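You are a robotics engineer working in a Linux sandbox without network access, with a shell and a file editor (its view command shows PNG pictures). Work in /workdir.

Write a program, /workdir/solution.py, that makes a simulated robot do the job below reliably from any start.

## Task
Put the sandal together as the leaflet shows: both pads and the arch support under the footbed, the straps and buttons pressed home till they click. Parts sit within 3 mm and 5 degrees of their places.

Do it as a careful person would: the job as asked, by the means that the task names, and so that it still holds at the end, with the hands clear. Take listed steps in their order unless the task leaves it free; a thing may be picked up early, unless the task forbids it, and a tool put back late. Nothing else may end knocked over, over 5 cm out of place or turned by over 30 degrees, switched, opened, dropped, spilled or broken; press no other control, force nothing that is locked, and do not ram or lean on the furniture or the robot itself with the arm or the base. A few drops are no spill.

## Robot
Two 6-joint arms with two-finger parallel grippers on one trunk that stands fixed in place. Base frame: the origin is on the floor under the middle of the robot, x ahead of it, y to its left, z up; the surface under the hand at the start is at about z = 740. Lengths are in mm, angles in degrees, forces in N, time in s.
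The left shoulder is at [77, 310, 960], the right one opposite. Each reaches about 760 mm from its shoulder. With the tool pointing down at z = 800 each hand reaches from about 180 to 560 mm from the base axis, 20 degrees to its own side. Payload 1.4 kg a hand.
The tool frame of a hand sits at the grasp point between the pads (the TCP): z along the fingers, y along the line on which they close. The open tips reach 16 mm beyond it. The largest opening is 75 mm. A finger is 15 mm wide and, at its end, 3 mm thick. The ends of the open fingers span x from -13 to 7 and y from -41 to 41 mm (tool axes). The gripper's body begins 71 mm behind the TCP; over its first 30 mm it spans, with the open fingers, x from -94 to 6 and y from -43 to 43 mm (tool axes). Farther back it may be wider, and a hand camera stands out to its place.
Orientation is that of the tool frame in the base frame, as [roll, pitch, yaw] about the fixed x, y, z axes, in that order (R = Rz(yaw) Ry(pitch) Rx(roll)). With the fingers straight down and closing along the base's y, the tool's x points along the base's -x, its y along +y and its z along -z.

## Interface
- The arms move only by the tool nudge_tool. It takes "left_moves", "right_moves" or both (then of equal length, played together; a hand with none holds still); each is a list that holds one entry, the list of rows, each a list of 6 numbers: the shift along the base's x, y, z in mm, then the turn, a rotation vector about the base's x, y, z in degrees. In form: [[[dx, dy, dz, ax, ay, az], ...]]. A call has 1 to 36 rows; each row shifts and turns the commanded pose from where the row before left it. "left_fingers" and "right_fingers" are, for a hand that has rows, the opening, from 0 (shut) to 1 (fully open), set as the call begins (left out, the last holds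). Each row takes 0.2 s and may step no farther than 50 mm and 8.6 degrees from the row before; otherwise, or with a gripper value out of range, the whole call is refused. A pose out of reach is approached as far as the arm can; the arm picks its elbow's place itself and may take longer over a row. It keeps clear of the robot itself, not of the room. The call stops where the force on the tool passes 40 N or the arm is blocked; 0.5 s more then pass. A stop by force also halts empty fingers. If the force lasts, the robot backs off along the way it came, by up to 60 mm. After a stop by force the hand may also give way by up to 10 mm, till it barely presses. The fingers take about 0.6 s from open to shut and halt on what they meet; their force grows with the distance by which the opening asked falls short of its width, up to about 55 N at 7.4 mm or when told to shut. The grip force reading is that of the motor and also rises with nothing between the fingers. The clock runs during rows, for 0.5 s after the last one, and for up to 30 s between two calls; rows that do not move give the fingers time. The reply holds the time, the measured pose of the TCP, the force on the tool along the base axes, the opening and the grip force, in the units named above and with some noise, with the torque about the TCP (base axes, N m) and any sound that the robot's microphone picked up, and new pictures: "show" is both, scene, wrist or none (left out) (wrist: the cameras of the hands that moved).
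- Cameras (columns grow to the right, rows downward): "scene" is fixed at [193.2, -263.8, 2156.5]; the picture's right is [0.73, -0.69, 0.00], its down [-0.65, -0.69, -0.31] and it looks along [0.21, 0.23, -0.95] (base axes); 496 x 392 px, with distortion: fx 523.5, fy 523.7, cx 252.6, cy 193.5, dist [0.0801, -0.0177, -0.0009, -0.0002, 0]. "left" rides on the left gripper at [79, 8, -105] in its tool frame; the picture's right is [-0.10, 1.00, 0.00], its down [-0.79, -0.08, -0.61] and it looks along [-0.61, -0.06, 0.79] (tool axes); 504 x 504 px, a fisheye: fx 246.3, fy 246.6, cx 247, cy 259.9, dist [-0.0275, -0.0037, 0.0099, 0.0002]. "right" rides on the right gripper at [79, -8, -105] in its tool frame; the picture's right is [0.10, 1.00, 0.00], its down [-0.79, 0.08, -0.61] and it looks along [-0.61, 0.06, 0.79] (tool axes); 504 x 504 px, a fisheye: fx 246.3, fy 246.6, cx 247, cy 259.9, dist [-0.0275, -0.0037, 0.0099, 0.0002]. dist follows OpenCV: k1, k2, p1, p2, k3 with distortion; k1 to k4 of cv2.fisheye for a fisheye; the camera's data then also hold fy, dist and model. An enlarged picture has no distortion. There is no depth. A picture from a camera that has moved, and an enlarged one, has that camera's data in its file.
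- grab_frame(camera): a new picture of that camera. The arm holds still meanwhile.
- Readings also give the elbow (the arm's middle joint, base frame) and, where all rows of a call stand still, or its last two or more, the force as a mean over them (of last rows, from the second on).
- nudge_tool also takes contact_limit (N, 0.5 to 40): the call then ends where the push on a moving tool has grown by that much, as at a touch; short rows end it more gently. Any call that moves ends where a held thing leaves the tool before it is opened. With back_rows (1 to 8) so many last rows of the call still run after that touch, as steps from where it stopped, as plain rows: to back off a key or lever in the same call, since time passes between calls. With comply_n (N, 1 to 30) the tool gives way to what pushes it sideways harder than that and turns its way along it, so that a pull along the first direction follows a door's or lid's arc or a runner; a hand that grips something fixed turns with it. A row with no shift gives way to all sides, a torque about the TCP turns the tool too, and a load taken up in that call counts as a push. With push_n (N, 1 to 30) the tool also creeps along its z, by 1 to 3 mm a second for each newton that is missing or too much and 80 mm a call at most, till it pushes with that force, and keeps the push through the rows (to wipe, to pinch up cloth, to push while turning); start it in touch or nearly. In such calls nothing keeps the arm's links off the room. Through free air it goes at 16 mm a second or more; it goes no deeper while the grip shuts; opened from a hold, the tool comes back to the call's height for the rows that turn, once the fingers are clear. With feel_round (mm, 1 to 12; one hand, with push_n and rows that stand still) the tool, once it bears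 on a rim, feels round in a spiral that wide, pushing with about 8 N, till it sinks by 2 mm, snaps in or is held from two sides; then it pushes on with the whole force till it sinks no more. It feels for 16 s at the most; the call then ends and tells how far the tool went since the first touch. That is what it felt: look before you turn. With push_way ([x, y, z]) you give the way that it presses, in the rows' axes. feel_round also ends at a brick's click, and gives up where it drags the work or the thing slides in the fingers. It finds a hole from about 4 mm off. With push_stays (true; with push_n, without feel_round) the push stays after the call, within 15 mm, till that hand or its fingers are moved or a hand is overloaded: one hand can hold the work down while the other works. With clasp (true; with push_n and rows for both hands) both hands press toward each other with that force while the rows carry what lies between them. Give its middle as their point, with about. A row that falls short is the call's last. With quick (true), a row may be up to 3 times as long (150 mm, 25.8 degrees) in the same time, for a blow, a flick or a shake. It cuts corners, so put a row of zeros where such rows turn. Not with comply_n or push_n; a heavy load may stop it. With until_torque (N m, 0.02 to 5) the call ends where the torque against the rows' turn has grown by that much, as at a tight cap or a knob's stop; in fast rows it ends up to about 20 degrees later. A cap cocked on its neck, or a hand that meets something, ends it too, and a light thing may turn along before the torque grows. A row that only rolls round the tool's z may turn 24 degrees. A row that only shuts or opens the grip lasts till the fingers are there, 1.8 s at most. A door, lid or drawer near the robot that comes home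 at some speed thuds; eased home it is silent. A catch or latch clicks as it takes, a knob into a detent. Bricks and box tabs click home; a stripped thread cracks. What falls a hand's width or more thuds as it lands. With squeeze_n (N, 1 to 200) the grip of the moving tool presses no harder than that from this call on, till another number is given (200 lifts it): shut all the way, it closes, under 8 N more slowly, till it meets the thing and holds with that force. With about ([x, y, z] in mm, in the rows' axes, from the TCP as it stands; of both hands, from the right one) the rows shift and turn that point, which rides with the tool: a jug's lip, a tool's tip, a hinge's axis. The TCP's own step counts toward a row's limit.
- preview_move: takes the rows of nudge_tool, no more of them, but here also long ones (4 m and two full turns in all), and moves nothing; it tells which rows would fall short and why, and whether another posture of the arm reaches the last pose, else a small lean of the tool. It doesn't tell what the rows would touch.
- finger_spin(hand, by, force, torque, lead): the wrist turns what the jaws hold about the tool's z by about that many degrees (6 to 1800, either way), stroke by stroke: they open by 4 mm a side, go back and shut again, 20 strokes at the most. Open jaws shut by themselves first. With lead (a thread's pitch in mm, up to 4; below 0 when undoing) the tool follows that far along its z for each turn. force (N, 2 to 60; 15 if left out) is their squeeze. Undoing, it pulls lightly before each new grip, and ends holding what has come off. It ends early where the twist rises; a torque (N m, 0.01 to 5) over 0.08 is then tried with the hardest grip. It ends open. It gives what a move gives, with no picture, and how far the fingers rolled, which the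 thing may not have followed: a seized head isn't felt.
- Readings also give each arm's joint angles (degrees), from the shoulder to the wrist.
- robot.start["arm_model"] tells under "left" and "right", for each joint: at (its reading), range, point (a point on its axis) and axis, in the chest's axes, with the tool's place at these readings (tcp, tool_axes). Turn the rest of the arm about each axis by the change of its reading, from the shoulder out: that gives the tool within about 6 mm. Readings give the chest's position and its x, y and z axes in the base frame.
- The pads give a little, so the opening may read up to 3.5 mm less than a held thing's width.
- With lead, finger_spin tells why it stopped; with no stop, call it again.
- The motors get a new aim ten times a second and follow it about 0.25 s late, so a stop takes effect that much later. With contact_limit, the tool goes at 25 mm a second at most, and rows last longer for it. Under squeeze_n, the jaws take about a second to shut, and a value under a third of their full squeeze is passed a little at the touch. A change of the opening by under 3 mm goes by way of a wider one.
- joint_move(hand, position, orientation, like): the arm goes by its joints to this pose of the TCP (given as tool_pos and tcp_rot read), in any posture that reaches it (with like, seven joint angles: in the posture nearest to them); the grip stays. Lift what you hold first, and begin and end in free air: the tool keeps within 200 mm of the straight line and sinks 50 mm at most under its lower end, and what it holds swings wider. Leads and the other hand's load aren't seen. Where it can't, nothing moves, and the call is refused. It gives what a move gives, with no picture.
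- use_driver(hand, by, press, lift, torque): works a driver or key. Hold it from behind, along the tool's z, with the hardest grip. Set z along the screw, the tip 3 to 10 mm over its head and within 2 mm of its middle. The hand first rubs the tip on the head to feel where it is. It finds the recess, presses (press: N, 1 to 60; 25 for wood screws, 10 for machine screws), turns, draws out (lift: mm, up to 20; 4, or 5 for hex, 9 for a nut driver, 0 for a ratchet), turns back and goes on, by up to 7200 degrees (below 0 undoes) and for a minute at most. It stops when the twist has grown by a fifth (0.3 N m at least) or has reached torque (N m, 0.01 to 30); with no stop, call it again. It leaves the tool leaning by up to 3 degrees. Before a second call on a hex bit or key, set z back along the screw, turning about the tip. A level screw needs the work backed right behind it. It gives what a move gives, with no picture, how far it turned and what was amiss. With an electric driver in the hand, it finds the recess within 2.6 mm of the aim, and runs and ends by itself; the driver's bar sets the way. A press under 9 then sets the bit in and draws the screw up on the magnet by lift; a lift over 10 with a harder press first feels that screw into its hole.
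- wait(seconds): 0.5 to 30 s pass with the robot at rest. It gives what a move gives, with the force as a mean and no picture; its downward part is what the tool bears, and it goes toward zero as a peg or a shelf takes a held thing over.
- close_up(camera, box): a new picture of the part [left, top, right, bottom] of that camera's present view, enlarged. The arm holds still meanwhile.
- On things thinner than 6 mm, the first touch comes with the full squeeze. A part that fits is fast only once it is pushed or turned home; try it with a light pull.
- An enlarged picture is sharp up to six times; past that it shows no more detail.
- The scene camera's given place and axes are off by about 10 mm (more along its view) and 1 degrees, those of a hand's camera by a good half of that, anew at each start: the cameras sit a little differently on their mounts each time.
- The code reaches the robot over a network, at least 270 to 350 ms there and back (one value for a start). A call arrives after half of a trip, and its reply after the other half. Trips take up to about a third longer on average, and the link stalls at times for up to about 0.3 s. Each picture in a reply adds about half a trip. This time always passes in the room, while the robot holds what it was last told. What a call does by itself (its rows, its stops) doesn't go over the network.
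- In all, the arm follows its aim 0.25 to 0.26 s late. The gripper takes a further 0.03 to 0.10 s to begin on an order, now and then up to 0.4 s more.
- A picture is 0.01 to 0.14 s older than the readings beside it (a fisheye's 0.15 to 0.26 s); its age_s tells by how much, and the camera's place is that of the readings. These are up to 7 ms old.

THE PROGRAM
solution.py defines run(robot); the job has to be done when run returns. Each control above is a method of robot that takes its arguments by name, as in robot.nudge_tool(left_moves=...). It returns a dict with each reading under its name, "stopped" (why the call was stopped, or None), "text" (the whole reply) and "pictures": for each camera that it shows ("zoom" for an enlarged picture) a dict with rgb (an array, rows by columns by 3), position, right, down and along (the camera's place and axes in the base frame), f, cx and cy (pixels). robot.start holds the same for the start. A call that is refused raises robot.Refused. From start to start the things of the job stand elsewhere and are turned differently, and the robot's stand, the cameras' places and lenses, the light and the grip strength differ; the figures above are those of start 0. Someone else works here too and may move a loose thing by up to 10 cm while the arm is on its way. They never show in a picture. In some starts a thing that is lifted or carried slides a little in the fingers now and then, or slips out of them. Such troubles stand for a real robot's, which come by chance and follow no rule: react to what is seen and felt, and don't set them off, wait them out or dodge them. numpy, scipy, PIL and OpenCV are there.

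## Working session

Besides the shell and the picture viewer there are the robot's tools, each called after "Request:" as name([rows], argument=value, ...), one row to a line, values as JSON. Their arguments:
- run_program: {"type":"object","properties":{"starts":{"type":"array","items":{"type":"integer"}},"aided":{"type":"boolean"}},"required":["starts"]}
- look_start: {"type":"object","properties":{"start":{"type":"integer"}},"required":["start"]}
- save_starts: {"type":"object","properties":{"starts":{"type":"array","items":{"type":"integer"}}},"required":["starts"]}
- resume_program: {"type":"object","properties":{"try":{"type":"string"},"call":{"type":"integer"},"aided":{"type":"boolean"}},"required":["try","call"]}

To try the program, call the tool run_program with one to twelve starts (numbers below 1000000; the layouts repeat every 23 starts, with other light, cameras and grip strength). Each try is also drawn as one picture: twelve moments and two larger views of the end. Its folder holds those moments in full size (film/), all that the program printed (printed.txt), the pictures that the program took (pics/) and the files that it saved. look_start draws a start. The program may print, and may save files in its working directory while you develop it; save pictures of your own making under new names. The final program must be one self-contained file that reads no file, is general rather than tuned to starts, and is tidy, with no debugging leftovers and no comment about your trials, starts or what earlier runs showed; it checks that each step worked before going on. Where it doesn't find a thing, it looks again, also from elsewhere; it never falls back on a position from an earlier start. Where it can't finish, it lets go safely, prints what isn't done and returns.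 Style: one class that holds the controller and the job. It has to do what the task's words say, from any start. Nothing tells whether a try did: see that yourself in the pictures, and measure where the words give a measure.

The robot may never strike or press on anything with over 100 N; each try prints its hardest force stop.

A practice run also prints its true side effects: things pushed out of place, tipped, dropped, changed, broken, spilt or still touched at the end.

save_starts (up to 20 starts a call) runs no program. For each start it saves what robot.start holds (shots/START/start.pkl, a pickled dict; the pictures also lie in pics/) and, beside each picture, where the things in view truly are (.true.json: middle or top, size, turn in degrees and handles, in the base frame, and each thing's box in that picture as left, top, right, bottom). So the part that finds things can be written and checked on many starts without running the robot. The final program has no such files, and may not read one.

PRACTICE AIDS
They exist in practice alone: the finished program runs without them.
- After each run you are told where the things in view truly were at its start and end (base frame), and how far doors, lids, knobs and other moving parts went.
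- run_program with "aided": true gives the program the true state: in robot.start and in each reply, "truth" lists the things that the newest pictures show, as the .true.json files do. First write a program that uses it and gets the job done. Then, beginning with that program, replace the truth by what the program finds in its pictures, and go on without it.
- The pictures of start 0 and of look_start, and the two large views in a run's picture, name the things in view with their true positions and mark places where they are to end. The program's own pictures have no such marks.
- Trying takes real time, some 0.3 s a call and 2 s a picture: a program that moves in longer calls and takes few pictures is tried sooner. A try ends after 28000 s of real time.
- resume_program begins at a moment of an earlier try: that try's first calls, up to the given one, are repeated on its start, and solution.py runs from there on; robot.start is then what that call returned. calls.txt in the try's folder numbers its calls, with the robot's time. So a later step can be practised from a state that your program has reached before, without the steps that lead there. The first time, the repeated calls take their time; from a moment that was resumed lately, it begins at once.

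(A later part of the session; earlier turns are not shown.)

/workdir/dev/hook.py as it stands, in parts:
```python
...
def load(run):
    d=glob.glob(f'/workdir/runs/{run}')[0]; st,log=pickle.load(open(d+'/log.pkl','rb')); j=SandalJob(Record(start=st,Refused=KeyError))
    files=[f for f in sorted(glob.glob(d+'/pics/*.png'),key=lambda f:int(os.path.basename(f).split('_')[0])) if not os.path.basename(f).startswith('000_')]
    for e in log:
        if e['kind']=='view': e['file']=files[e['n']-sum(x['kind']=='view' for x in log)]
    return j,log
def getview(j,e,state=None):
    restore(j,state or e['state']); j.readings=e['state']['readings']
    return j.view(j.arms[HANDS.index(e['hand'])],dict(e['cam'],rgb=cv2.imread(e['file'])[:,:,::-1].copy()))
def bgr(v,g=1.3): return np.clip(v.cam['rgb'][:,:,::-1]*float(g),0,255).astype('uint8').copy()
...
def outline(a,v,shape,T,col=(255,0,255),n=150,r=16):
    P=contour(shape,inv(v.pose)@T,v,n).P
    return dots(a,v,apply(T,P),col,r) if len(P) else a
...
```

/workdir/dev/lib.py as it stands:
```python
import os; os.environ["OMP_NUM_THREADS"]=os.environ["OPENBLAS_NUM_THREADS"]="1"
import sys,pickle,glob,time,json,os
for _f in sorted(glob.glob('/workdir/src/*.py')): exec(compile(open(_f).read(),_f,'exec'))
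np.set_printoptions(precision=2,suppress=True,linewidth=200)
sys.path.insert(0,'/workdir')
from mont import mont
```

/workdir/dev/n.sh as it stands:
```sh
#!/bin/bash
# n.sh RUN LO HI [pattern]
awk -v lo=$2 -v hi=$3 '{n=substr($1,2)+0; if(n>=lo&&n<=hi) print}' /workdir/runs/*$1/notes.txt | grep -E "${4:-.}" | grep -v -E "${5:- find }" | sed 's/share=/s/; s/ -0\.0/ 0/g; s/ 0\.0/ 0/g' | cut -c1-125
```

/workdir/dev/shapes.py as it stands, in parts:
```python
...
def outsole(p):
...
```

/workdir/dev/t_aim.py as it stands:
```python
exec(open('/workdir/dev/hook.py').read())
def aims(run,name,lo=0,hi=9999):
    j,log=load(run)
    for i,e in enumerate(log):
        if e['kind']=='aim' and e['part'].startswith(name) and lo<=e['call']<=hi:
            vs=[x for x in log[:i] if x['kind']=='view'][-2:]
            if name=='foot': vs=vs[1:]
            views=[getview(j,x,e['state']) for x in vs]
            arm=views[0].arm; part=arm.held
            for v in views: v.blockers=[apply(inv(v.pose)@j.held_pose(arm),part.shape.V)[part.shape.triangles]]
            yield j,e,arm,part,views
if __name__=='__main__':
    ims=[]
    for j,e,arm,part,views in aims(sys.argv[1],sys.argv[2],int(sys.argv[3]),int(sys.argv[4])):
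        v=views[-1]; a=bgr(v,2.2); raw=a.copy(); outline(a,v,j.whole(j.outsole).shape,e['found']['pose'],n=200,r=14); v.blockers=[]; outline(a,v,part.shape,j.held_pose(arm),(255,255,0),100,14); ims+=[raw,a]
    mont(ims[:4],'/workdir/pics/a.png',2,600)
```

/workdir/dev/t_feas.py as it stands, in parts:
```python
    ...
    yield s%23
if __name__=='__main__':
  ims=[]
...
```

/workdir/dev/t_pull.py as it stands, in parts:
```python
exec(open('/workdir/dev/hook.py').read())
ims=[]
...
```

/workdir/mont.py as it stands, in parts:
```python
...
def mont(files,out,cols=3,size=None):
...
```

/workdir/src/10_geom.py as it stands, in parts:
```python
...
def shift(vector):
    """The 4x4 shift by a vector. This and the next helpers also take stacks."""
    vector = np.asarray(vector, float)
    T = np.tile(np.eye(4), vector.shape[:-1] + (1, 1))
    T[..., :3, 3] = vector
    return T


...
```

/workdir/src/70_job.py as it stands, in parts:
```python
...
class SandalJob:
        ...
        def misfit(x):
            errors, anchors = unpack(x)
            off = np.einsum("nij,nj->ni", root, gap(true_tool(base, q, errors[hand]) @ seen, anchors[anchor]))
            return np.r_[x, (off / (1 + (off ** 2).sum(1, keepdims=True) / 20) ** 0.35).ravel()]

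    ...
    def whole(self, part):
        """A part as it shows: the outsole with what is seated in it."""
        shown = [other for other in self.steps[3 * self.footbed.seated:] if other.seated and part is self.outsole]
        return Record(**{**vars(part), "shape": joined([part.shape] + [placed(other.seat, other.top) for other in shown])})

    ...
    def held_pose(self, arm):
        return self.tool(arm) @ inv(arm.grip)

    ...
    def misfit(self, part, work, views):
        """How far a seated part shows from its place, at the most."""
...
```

```bash
cd /workdir && dev/n.sh 022_start173 440 504 bmid | head -32; python dev/t_aim.py 022_start173 button 464 474
```

```text
#449 bmid locate d[4.6 -0.1 -4.9 -4.1 -3.4 154.3] tilt 1 s0.78
#449 bmid plan  hand=1 k=73 cost=7.46 ease=2.24 skew=0.00
#453 bmid pregrasp d[-0.9 6.3 -4.7 3.1 -2.8 0.9] tilt 5 s0.71
#457 bmid closed w 18.9 off=[ 1.1  1.9  0.6  0.  -0.1  0.1] opening=29.99
#459 bmid grip [3.1 -0.5 -8.2 -0.4 10.8 -0.7] s0.70
#459 bmid place  place=0 goals=1 cost=2.25
#463 bmid grip [-0.4 0.1 0.7 0.7 -1.5 -0.7] s0.75
#463 bmid aim [1.4 1.9 -3.0 0 0.3 0.4] s0.83
#466 bmid grip [-0.1 0 0.1 -0.1 -0.3 0] s0.77
#466 bmid aim [1.7 2.0 -2.3 -0.1 0.3 0.2] s0.81
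#467 bmid ready [-0.4 0.3 8.2 0.2 0 0] F[0 -1 1]
#468 bmid touch [0.8 -2.6 4.9 -1.3 -0.8 -0.1] F[0 4 10]
#473 bmid grip [-0.0 0 0 0.1 0.1 -0.2] s0.71
#473 bmid aim [1.7 1.9 -3.3 -0.2 0.4 0.3] s0.83
#476 bmid ready [-0.6 0.8 7.6 0.4 0.3 0] F[-1 -1 2]
#477 bmid touch [1.0 -1.2 5.4 -0.5 -0.4 -0.1] F[-6 -1 10]
#482 bmid grip [-0.1 0 0.1 0 0.3 0.1] s0.72
#482 bmid aim [2.0 0.9 -3.8 -0.1 0.5 0.2] s0.86
#485 bmid ready [-0.2 1.1 7.8 0.3 0 -0.1] F[-0 -1 3]
#486 bmid touch [1.4 -1.3 6.2 -0.6 -0.9 -0.2] F[-6 -2 8]
#491 bmid grip [0.3 -0.1 -0.5 0.2 0.3 0] s0.66
#491 bmid aim [2.2 1.0 -3.9 -0.2 0.5 0.1] s0.82
#494 bmid ready [-0.4 0.8 7.3 0.4 0.2 0] F[2 1 6]
#495 bmid touch [0.8 -1.5 6.3 -0.6 -0.6 -0.1] F[-9 -4 8]
#498 bmid place  place=0 goals=0 cost=inf
#501 bmid grip [-0.4 0.2 0.6 -0.9 -0.3 0.7] s0.79
#503 bmid down [68.0 -76.0 93.8 2.7 -1.6 34.9] F[-0 -0 3]
```

View /workdir/pics/a.png

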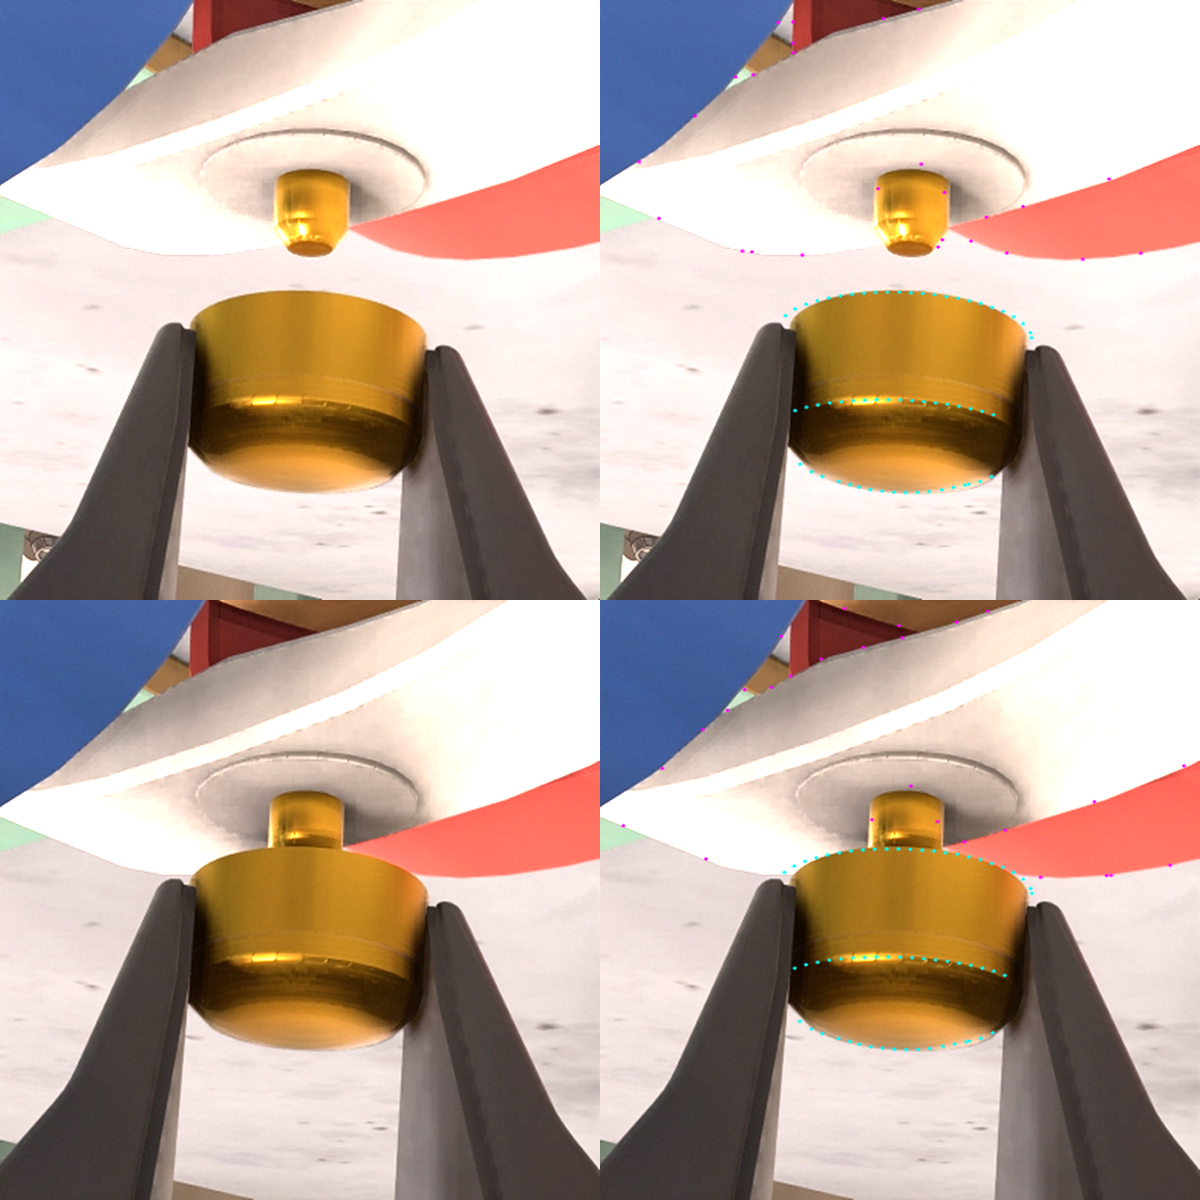

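```bash
cd /workdir && for s in 170 185 188 181 171 179; do echo == $s; dev/n.sh 022_start$s 0 999 "(arch|ball) (touch|check|pregr)" | head -14; done
```

```text
== 170
#81 arch pregrasp d[-2.8 2.5 -1.1 -0.2 0.9 0.4] tilt 14 s0.63
#107 arch touch [2.2 1.1 10.9 0.1 -0.1 0.1] F[-4 -3 10]
#120 arch touch [0.3 -0.3 4.3 0.1 0.1 -0.3] F[1 1 10]
#129 arch touch [1.3 -0.5 -2.0 -0.5 0.1 0] F[-2 -0 11]
#132 arch check  off=2.01 step=[ 0.6  0.3  0.7 -1.8 -0.4  0.3] s0.75 work=0.66
#140 ball pregrasp d[0.0 0 0 0 0 0] tilt 0 s0.00
#178 arch check  off=6.92 step=[ 0.2  0.1  6.5  0.5 -1.1 -0.3] s0.58 work=0.84
#182 arch check  off=9.66 step=[ 1.5  1.4  8.   0.4 -7.5  0.2] s0.64 work=0.56
#357 arch pregrasp d[-2.2 -0.1 -5.3 1.5 0.3 0.1] tilt 2 s0.67
#376 arch touch [0.9 1.0 9.5 0.4 0 0.1] F[-4 -3 11]
#386 arch touch [-0.4 1.4 -0.7 0.9 0.5 -0.5] F[-0 -5 12]
#389 arch check  off=1.97 step=[0.1 0.2 0.6 2.3 0.6 0.2] s0.75 work=0.77
#397 ball pregrasp d[-3.1 -0.4 -0.3 0 0.2 -0.7] tilt 0 s1.00
#420 ball touch [-0.5 0.5 -0.4 0 0.1 0.3] F[-6 6 13]
== 185
#76 arch pregrasp d[0.3 -1.5 -0.6 0.5 0.7 -0.1] tilt 1 s0.65
#94 arch touch [-0.4 -0.7 -1.7 -0.3 -0.1 -0.1] F[-8 -3 8]
#97 arch check  off=0.91 step=[-0.4 -0.  -0.1  0.6 -0.7 -0.1] s0.71 work=0.60
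#104 ball pregrasp d[-1.4 -0.2 0.5 0 0.1 -0.8] tilt 0 s0.98
#121 ball touch [-0.5 0.8 -1.9 0.3 0.2 -0.1] F[-5 -2 12]
#124 ball check  off=0.51 step=[ 0.2  0.3 -0.  -0.3 -0.4 -0.3] s1.00 work=0.84
#209 arch check  off=4.94 step=[-1.9 -0.5  4.   0.9  2.2 -0.3] s0.75 work=0.93
#213 arch check  off=6.84 step=[-2.3 -0.7  5.9  0.8  2.9 -0.2] s0.50 work=0.73
#252 ball check  off=1.34 step=[-0.2  0.2 -0.3 -0.9 -2.   0. ] s0.88 work=0.88
#295 ball check  off=1.38 step=[-0.1  0.1 -0.4 -1.4 -1.7 -0.1] s0.93 work=0.88
#338 ball check  off=1.88 step=[-0.1 -0.1 -0.9 -0.6 -2.2 -0.1] s0.80 work=0.90
#381 ball check  off=1.08 step=[-0.1  0.2 -0.1 -1.4 -1.6 -0.1] s0.99 work=0.88
== 188
#99 arch pregrasp d[-2.0 0.7 -2.4 -1.1 0.1 0.1] tilt 1 s0.68
#123 arch touch [0.6 -1.5 10.1 -0.1 -0.4 0] F[2 2 14]
#140 arch touch [2.1 -3.7 14.2 -0.8 -0.8 -0.1] F[-1 -4 14]
#157 arch touch [-0.8 4.8 10.8 0.5 1.9 2.2] F[2 -8 18]
#174 arch touch [-1.9 2.6 5.1 1.2 0.6 -0.4] F[1 1 10]
#228 arch pregrasp d[-1.2 0.4 0.8 1.4 0.6 -0.1] tilt 1 s0.66
#243 arch touch [0.3 -0.5 -2.3 -0.1 0 -0.2] F[-0 -1 15]
#246 arch check  off=0.83 step=[ 0.2  0.2 -0.1  1.3 -0.2 -0.2] s0.74 work=0.79
#254 ball pregrasp d[0.7 -0.2 0.9 -0.1 -0.2 -0.7] tilt 22 s0.92
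#270 ball touch [-0.9 -0.1 -3.3 -0.3 0.4 0.1] F[-2 5 12]
#273 ball check  off=4.59 step=[-0.8  0.5  4.4  0.3  0.1 -0.2] s1.00 work=0.70
#277 ball check  off=10.16 step=[-1.8  0.1  3.6  5.3 17.7 -1.6] s0.44 work=0.71
#315 arch check  off=1.78 step=[-1.   0.5  0.7  1.4  0.7 -0.5] s0.82 work=0.86
#358 arch check  off=1.31 step=[-0.6  0.  -0.8  0.5 -0.1 -0.2] s0.87 work=0.86
== 181
#78 arch pregrasp d[2.8 1.8 -7.0 -0.4 3.9 -0.9] tilt 15 s0.49
#104 arch touch [-249.4 155.6 -17.1 0 -1.2 0.4] F[-1 0 3]
#107 arch check  off=3.49 step=[-0.5 -1.2 -1.4 -2.9  4.5 -0.3] s0.38 work=0.73
#112 arch check  off=5.55 step=[ 2.1  2.  -3.4  1.5 -7.7 -0.3] s0.45 work=0.76
== 171
#76 arch pregrasp d[0.1 2.6 0.9 0.3 1.2 0.3] tilt 2 s0.67
#102 arch touch [-1.5 -0.3 6.9 0.1 0.4 0.1] F[-6 2 15]
#115 arch touch [1.2 -1.7 6.1 -0.9 -0.7 -0.2] F[2 2 -3]
#125 arch touch [1.4 -1.8 5.6 -0.6 -0.8 -0.3] F[1 2 -5]
#136 arch touch [2.6 -1.6 6.4 -0.7 -0.5 -0.3] F[1 1 -5]
#191 arch pregrasp d[-1.8 0.7 2.3 0.3 1.6 -0.1] tilt 2 s0.63
#258 arch pregrasp d[-0.1 0.5 2.7 1.1 0.8 0] tilt 1 s0.65
#274 arch touch [-0.1 1.0 -1.2 0.2 0.1 -0.1] F[-0 -2 13]
#277 arch check  off=1.15 step=[-0.6  0.  -0.1 -0.1 -1.2 -0.1] s0.80 work=0.74
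#286 ball pregrasp d[0.0 0 0 0 0 0] tilt 0 s0.00
#325 arch check  off=2.35 step=[-0.4 -0.2  1.4 -1.2 -0.9 -0. ] s0.85 work=0.86
#334 ball pregrasp d[-2.0 -0.3 0.8 -0.3 0.3 0] tilt 1 s1.00
#351 ball touch [0.0 0.2 0.5 0.1 -0.2 0] F[2 -0 6]
#354 ball check  off=1.56 step=[ 0.8  0.3 -1.   0.9  0.2 -0.2] s1.00 work=0.79
== 179
#203 arch pregrasp d[1.4 -0.2 -1.6 -0.3 1.2 -0.1] tilt 1 s0.64
#229 arch touch [-27.1 42.2 98.2 -14.4 12.0 50.0] F[-0 -1 4]
#246 arch touch [-42.3 21.9 70.9 -14.3 10.6 46.4] F[0 -0 3]
#263 arch touch [-48.4 -0.2 44.7 -16.8 8.3 43.2] F[0 -0 3]
#280 arch touch [31.2 -17.1 33.3 -0.4 -24.7 49.4] F[-9 0 12]
#356 arch pregrasp d[-2.8 -2.1 0.7 1.2 0.9 -0.1] tilt 2 s0.68
#371 arch touch [-0.3 -0.1 -3.4 0.1 0.1 0] F[-3 3 12]
#374 arch check  off=1.04 step=[ 0.1  0.5  0.  -0.3  1.3  0.3] s0.72 work=0.54
#381 ball pregrasp d[-2.1 0.6 -0.1 0 0.2 0] tilt 0 s0.99
#396 ball touch [0.6 1.1 -0.4 0.4 -0.4 0.1] F[-2 1 11]
#399 ball check  off=1.60 step=[ 0.9 -0.1  0.6  0.2  1.2 -0.3] s1.00 work=0.59
```

```bash
cd /workdir && cat > dev/t_chk.py <<'E'
exec(open('/workdir/dev/hook.py').read())
def checks(run,name='',lo=0,hi=9999):
    j,log=load(run)
    for i,e in enumerate(log):
        if e['kind']=='check' and e['part'].startswith(name) and lo<=e['call']<=hi:
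            vs=[x for x in log[:i] if x['kind']=='view']; one='seat' in vs[-1]['by'] and 'inspect' not in vs[-1]['by']
            views=[getview(j,x,e['state']) for x in vs[-1 if one else -2:]]
            aim=[x for x in log[:i] if x['kind']=='aim'][-1]
            part=next(p for p in j.parts if p.name==e['part'])
            tr=next(x for x in log if x['kind']=='call' and x['call']==e['call'])['reply'].get('truth') or []
            yield j,e,part,views,aim['found']['pose'] if 'seat' in vs[-1]['by'] or 'check' in vs[-1]['by'] and 'review' not in vs[-1]['by'] else j.outsole.pose,tr
if __name__=='__main__':
    ims=[]; _fit=fit; R=[]
    def fit(*a,**k): R.append(_fit(*a,**k)); return R[-1]
    for spec in sys.argv[1:]:
        run,name,lo,hi=spec.split(':')
        for j,e,part,views,work,tr in checks(run,name,int(lo),int(hi)):
            off=j.misfit(part,work,views); w,f=R[-2:]
            for v,d in zip(views,w.drift):
                a=bgr(v,1.8); outline(a,v,part.top,shift(d)@f.pose,(255,255,0),n=80,r=20); v.blockers=[]; outline(a,v,j.whole(j.outsole).shape,shift(d)@w.pose,n=200,r=20); cv2.putText(a,'%s #%d %.1f %.2f %.2f'%(run[-3:],e['call'],off,f.share,w.share),(5,25),0,.8,(0,255,0),2); ims.append(a)
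    mont(ims[:12],'/workdir/pics/a.png',3,480)
E
python dev/t_chk.py 022_start170:arch:0:300 022_start185:arch:0:200 022_start181:arch:0:200
```

```text
(no output)
```

View /workdir/pics/a.png

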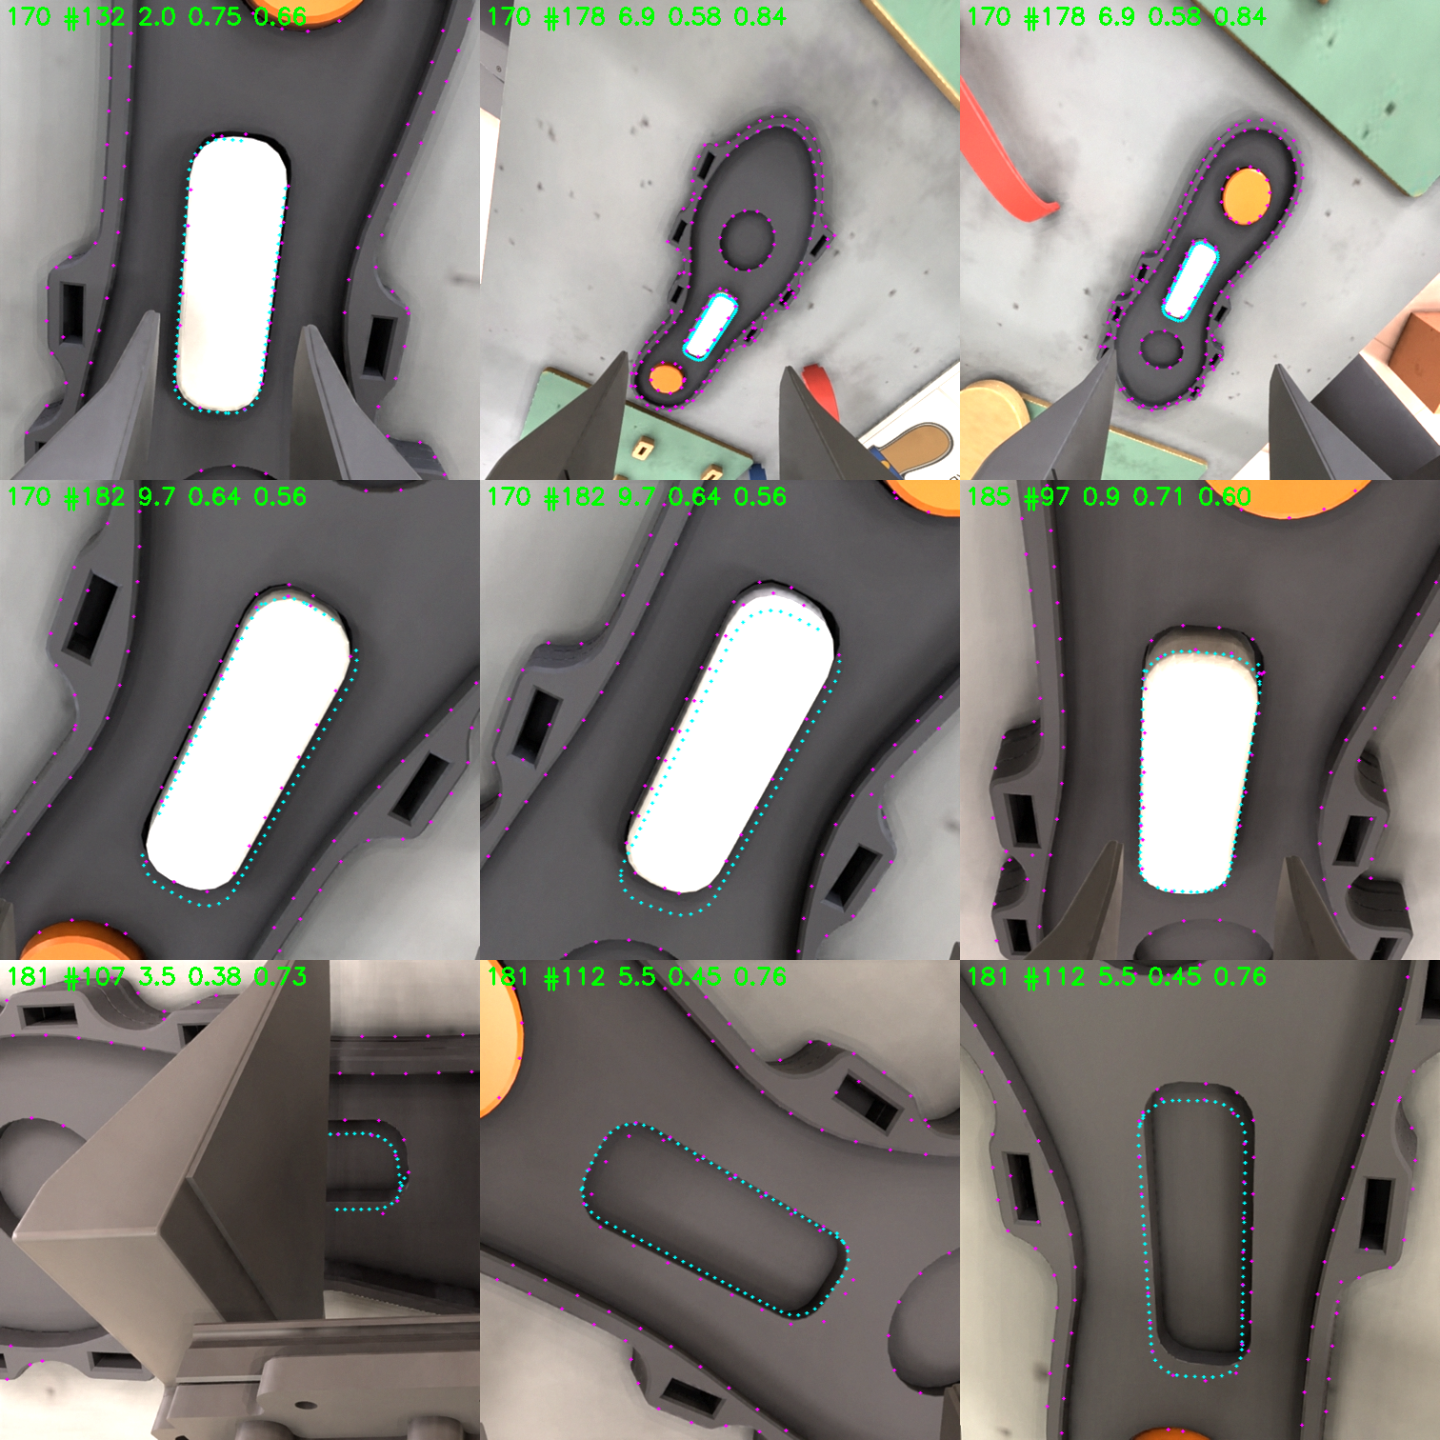

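```bash
cd /workdir && for s in 188:95:125 171:72:103 179:199:212 181:74:88 170:77:92; do IFS=: read a b c <<<$s; echo == $a; dev/n.sh 022_start$a $b $c arch | head -11; done; python - <<'E'
exec(open('/workdir/dev/t_aim.py').read().split("if __name__")[0])
ims=[]
for run,lo,hi in ('022_start188',108,116),('022_start171',85,93),('022_start170',90,98):
    for j,e,arm,part,views in aims(run,'arch',lo,hi):
        v=views[-1]; a=bgr(v,1.3); outline(a,v,j.whole(j.outsole).shape,e['found']['pose'],n=200,r=20); v.blockers=[]; outline(a,v,part.shape,j.held_pose(arm),(255,255,0),100,20); cv2.putText(a,'%s #%d'%(run[-3:],e['call']),(5,25),0,.8,(0,255,0),2); ims+=[a]
mont(ims[:6],'/workdir/pics/a.png',3,500)
E
```

```text
== 188
#95 arch locate d[1.0 0.5 -3.3 -1.8 13.6 1.5] tilt 0 s0.71
#95 arch plan  hand=1 k=367 cost=0.56 ease=0.00 skew=0.00
#99 arch pregrasp d[-2.0 0.7 -2.4 -1.1 0.1 0.1] tilt 1 s0.68
#103 arch closed w 20.5 off=[ 0.5 -1.  -0.2 -0.2  0.2 -0. ] opening=32.00
#105 arch grip [8.2 -0.1 -5.9 -2.0 -31.8 -0.3] s0.61
#105 arch place  place=0 goals=1 cost=inf
#109 arch grip [0.5 -0.1 -1.3 -0.5 -0.5 -0.3] s0.57
#109 arch aim [-1.1 -2.4 -0.4 0.3 0.1 -0.3] s0.82
#112 arch grip [0.9 -0.1 0.7 -0.3 0.7 -0.1] s0.51
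#112 arch aim [-0.9 -2.7 -1.7 0.6 0.4 -0.3] s0.70
#122 arch ready [0.4 -1.3 9.7 -0.2 -0.3 0.1] F[0 -0 18]
== 171
#73 arch locate d[2.1 0.1 -0.3 -0.3 -1.8 0.5] tilt 0 s0.71
#73 arch plan  hand=1 k=367 cost=0.56 ease=0.00 skew=0.00
#76 arch pregrasp d[0.1 2.6 0.9 0.3 1.2 0.3] tilt 2 s0.67
#80 arch closed w 20.7 off=[-0.3 -0.2 -0.3  0.2 -0.2  0.1] opening=32.00
#82 arch grip [8.2 -0.2 -4.9 -2.2 -34.3 0.1] s0.66
#82 arch place  place=0 goals=1 cost=inf
#86 arch grip [0.7 -0.1 -1.5 -0.6 -0.5 -0.4] s0.57
#86 arch aim [-1.2 -1.4 0.3 0.2 0 -0.3] s0.81
#89 arch grip [0.7 -0.3 5.2 0.6 -5.8 0] s0.61
#89 arch aim [-2.0 0.4 -0.4 0.4 0.3 -0.2] s0.86
#101 arch ready [-2.0 1.7 7.4 0.8 1.0 0.4] F[-1 0 7]
== 179
#200 arch locate d[1.0 -1.0 -0.2 -3.9 0.4 -0.9] tilt 0 s0.73
#200 arch plan  hand=0 k=318 cost=0.23 ease=0.00 skew=0.00
#203 arch pregrasp d[1.4 -0.2 -1.6 -0.3 1.2 -0.1] tilt 1 s0.64
#207 arch closed w 20.7 off=[-0.   0.1 -0.3 -0.2 -0.4  0.2] opening=32.00
#209 arch grip [8.3 0.8 -5.2 4.4 -28.3 0.1] s0.62
#209 arch place  place=0 goals=1 cost=inf
== 181
#75 arch locate d[1.3 0.8 5.2 0.5 -6.1 0.7] tilt 19 s0.59
#75 arch plan  hand=0 k=547 cost=8.85 ease=0.25 skew=0.25
#78 arch pregrasp d[2.8 1.8 -7.0 -0.4 3.9 -0.9] tilt 15 s0.49
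#82 arch closed w 64.3 off=[-0.1  0.6  0.4  0.2 -0.1 -0.2] opening=75.00
#84 arch grip [1.2 0.1 -1.7 -0.2 -8.3 -0.4] s0.49
#84 arch place  place=0 goals=1 cost=10.45
#88 arch grip [-22.6 -0.2 38.5 1.1 -23.4 0.5] s0.62
#88 arch aim [0.5 0 0 -0.2 0.4 0.2] s0.72
== 170
#78 arch locate d[1.3 -1.2 -2.4 0.2 0.9 -0.4] tilt 14 s0.72
#78 arch plan  hand=1 k=367 cost=0.56 ease=0.00 skew=0.00
#81 arch pregrasp d[-2.8 2.5 -1.1 -0.2 0.9 0.4] tilt 14 s0.63
#85 arch closed w 20.6 off=[-1.1 -0.8  0.7  0.   0.2  0.2] opening=32.00
#87 arch grip [9.2 0 -5.3 -2.8 -33.9 -0.7] s0.69
#87 arch place  place=0 goals=1 cost=inf
#91 arch grip [0.2 0 -0.4 0.1 -0.1 -0.1] s0.55
#91 arch aim [0.9 1.7 1.4 -0.1 0.1 0] s0.81
```

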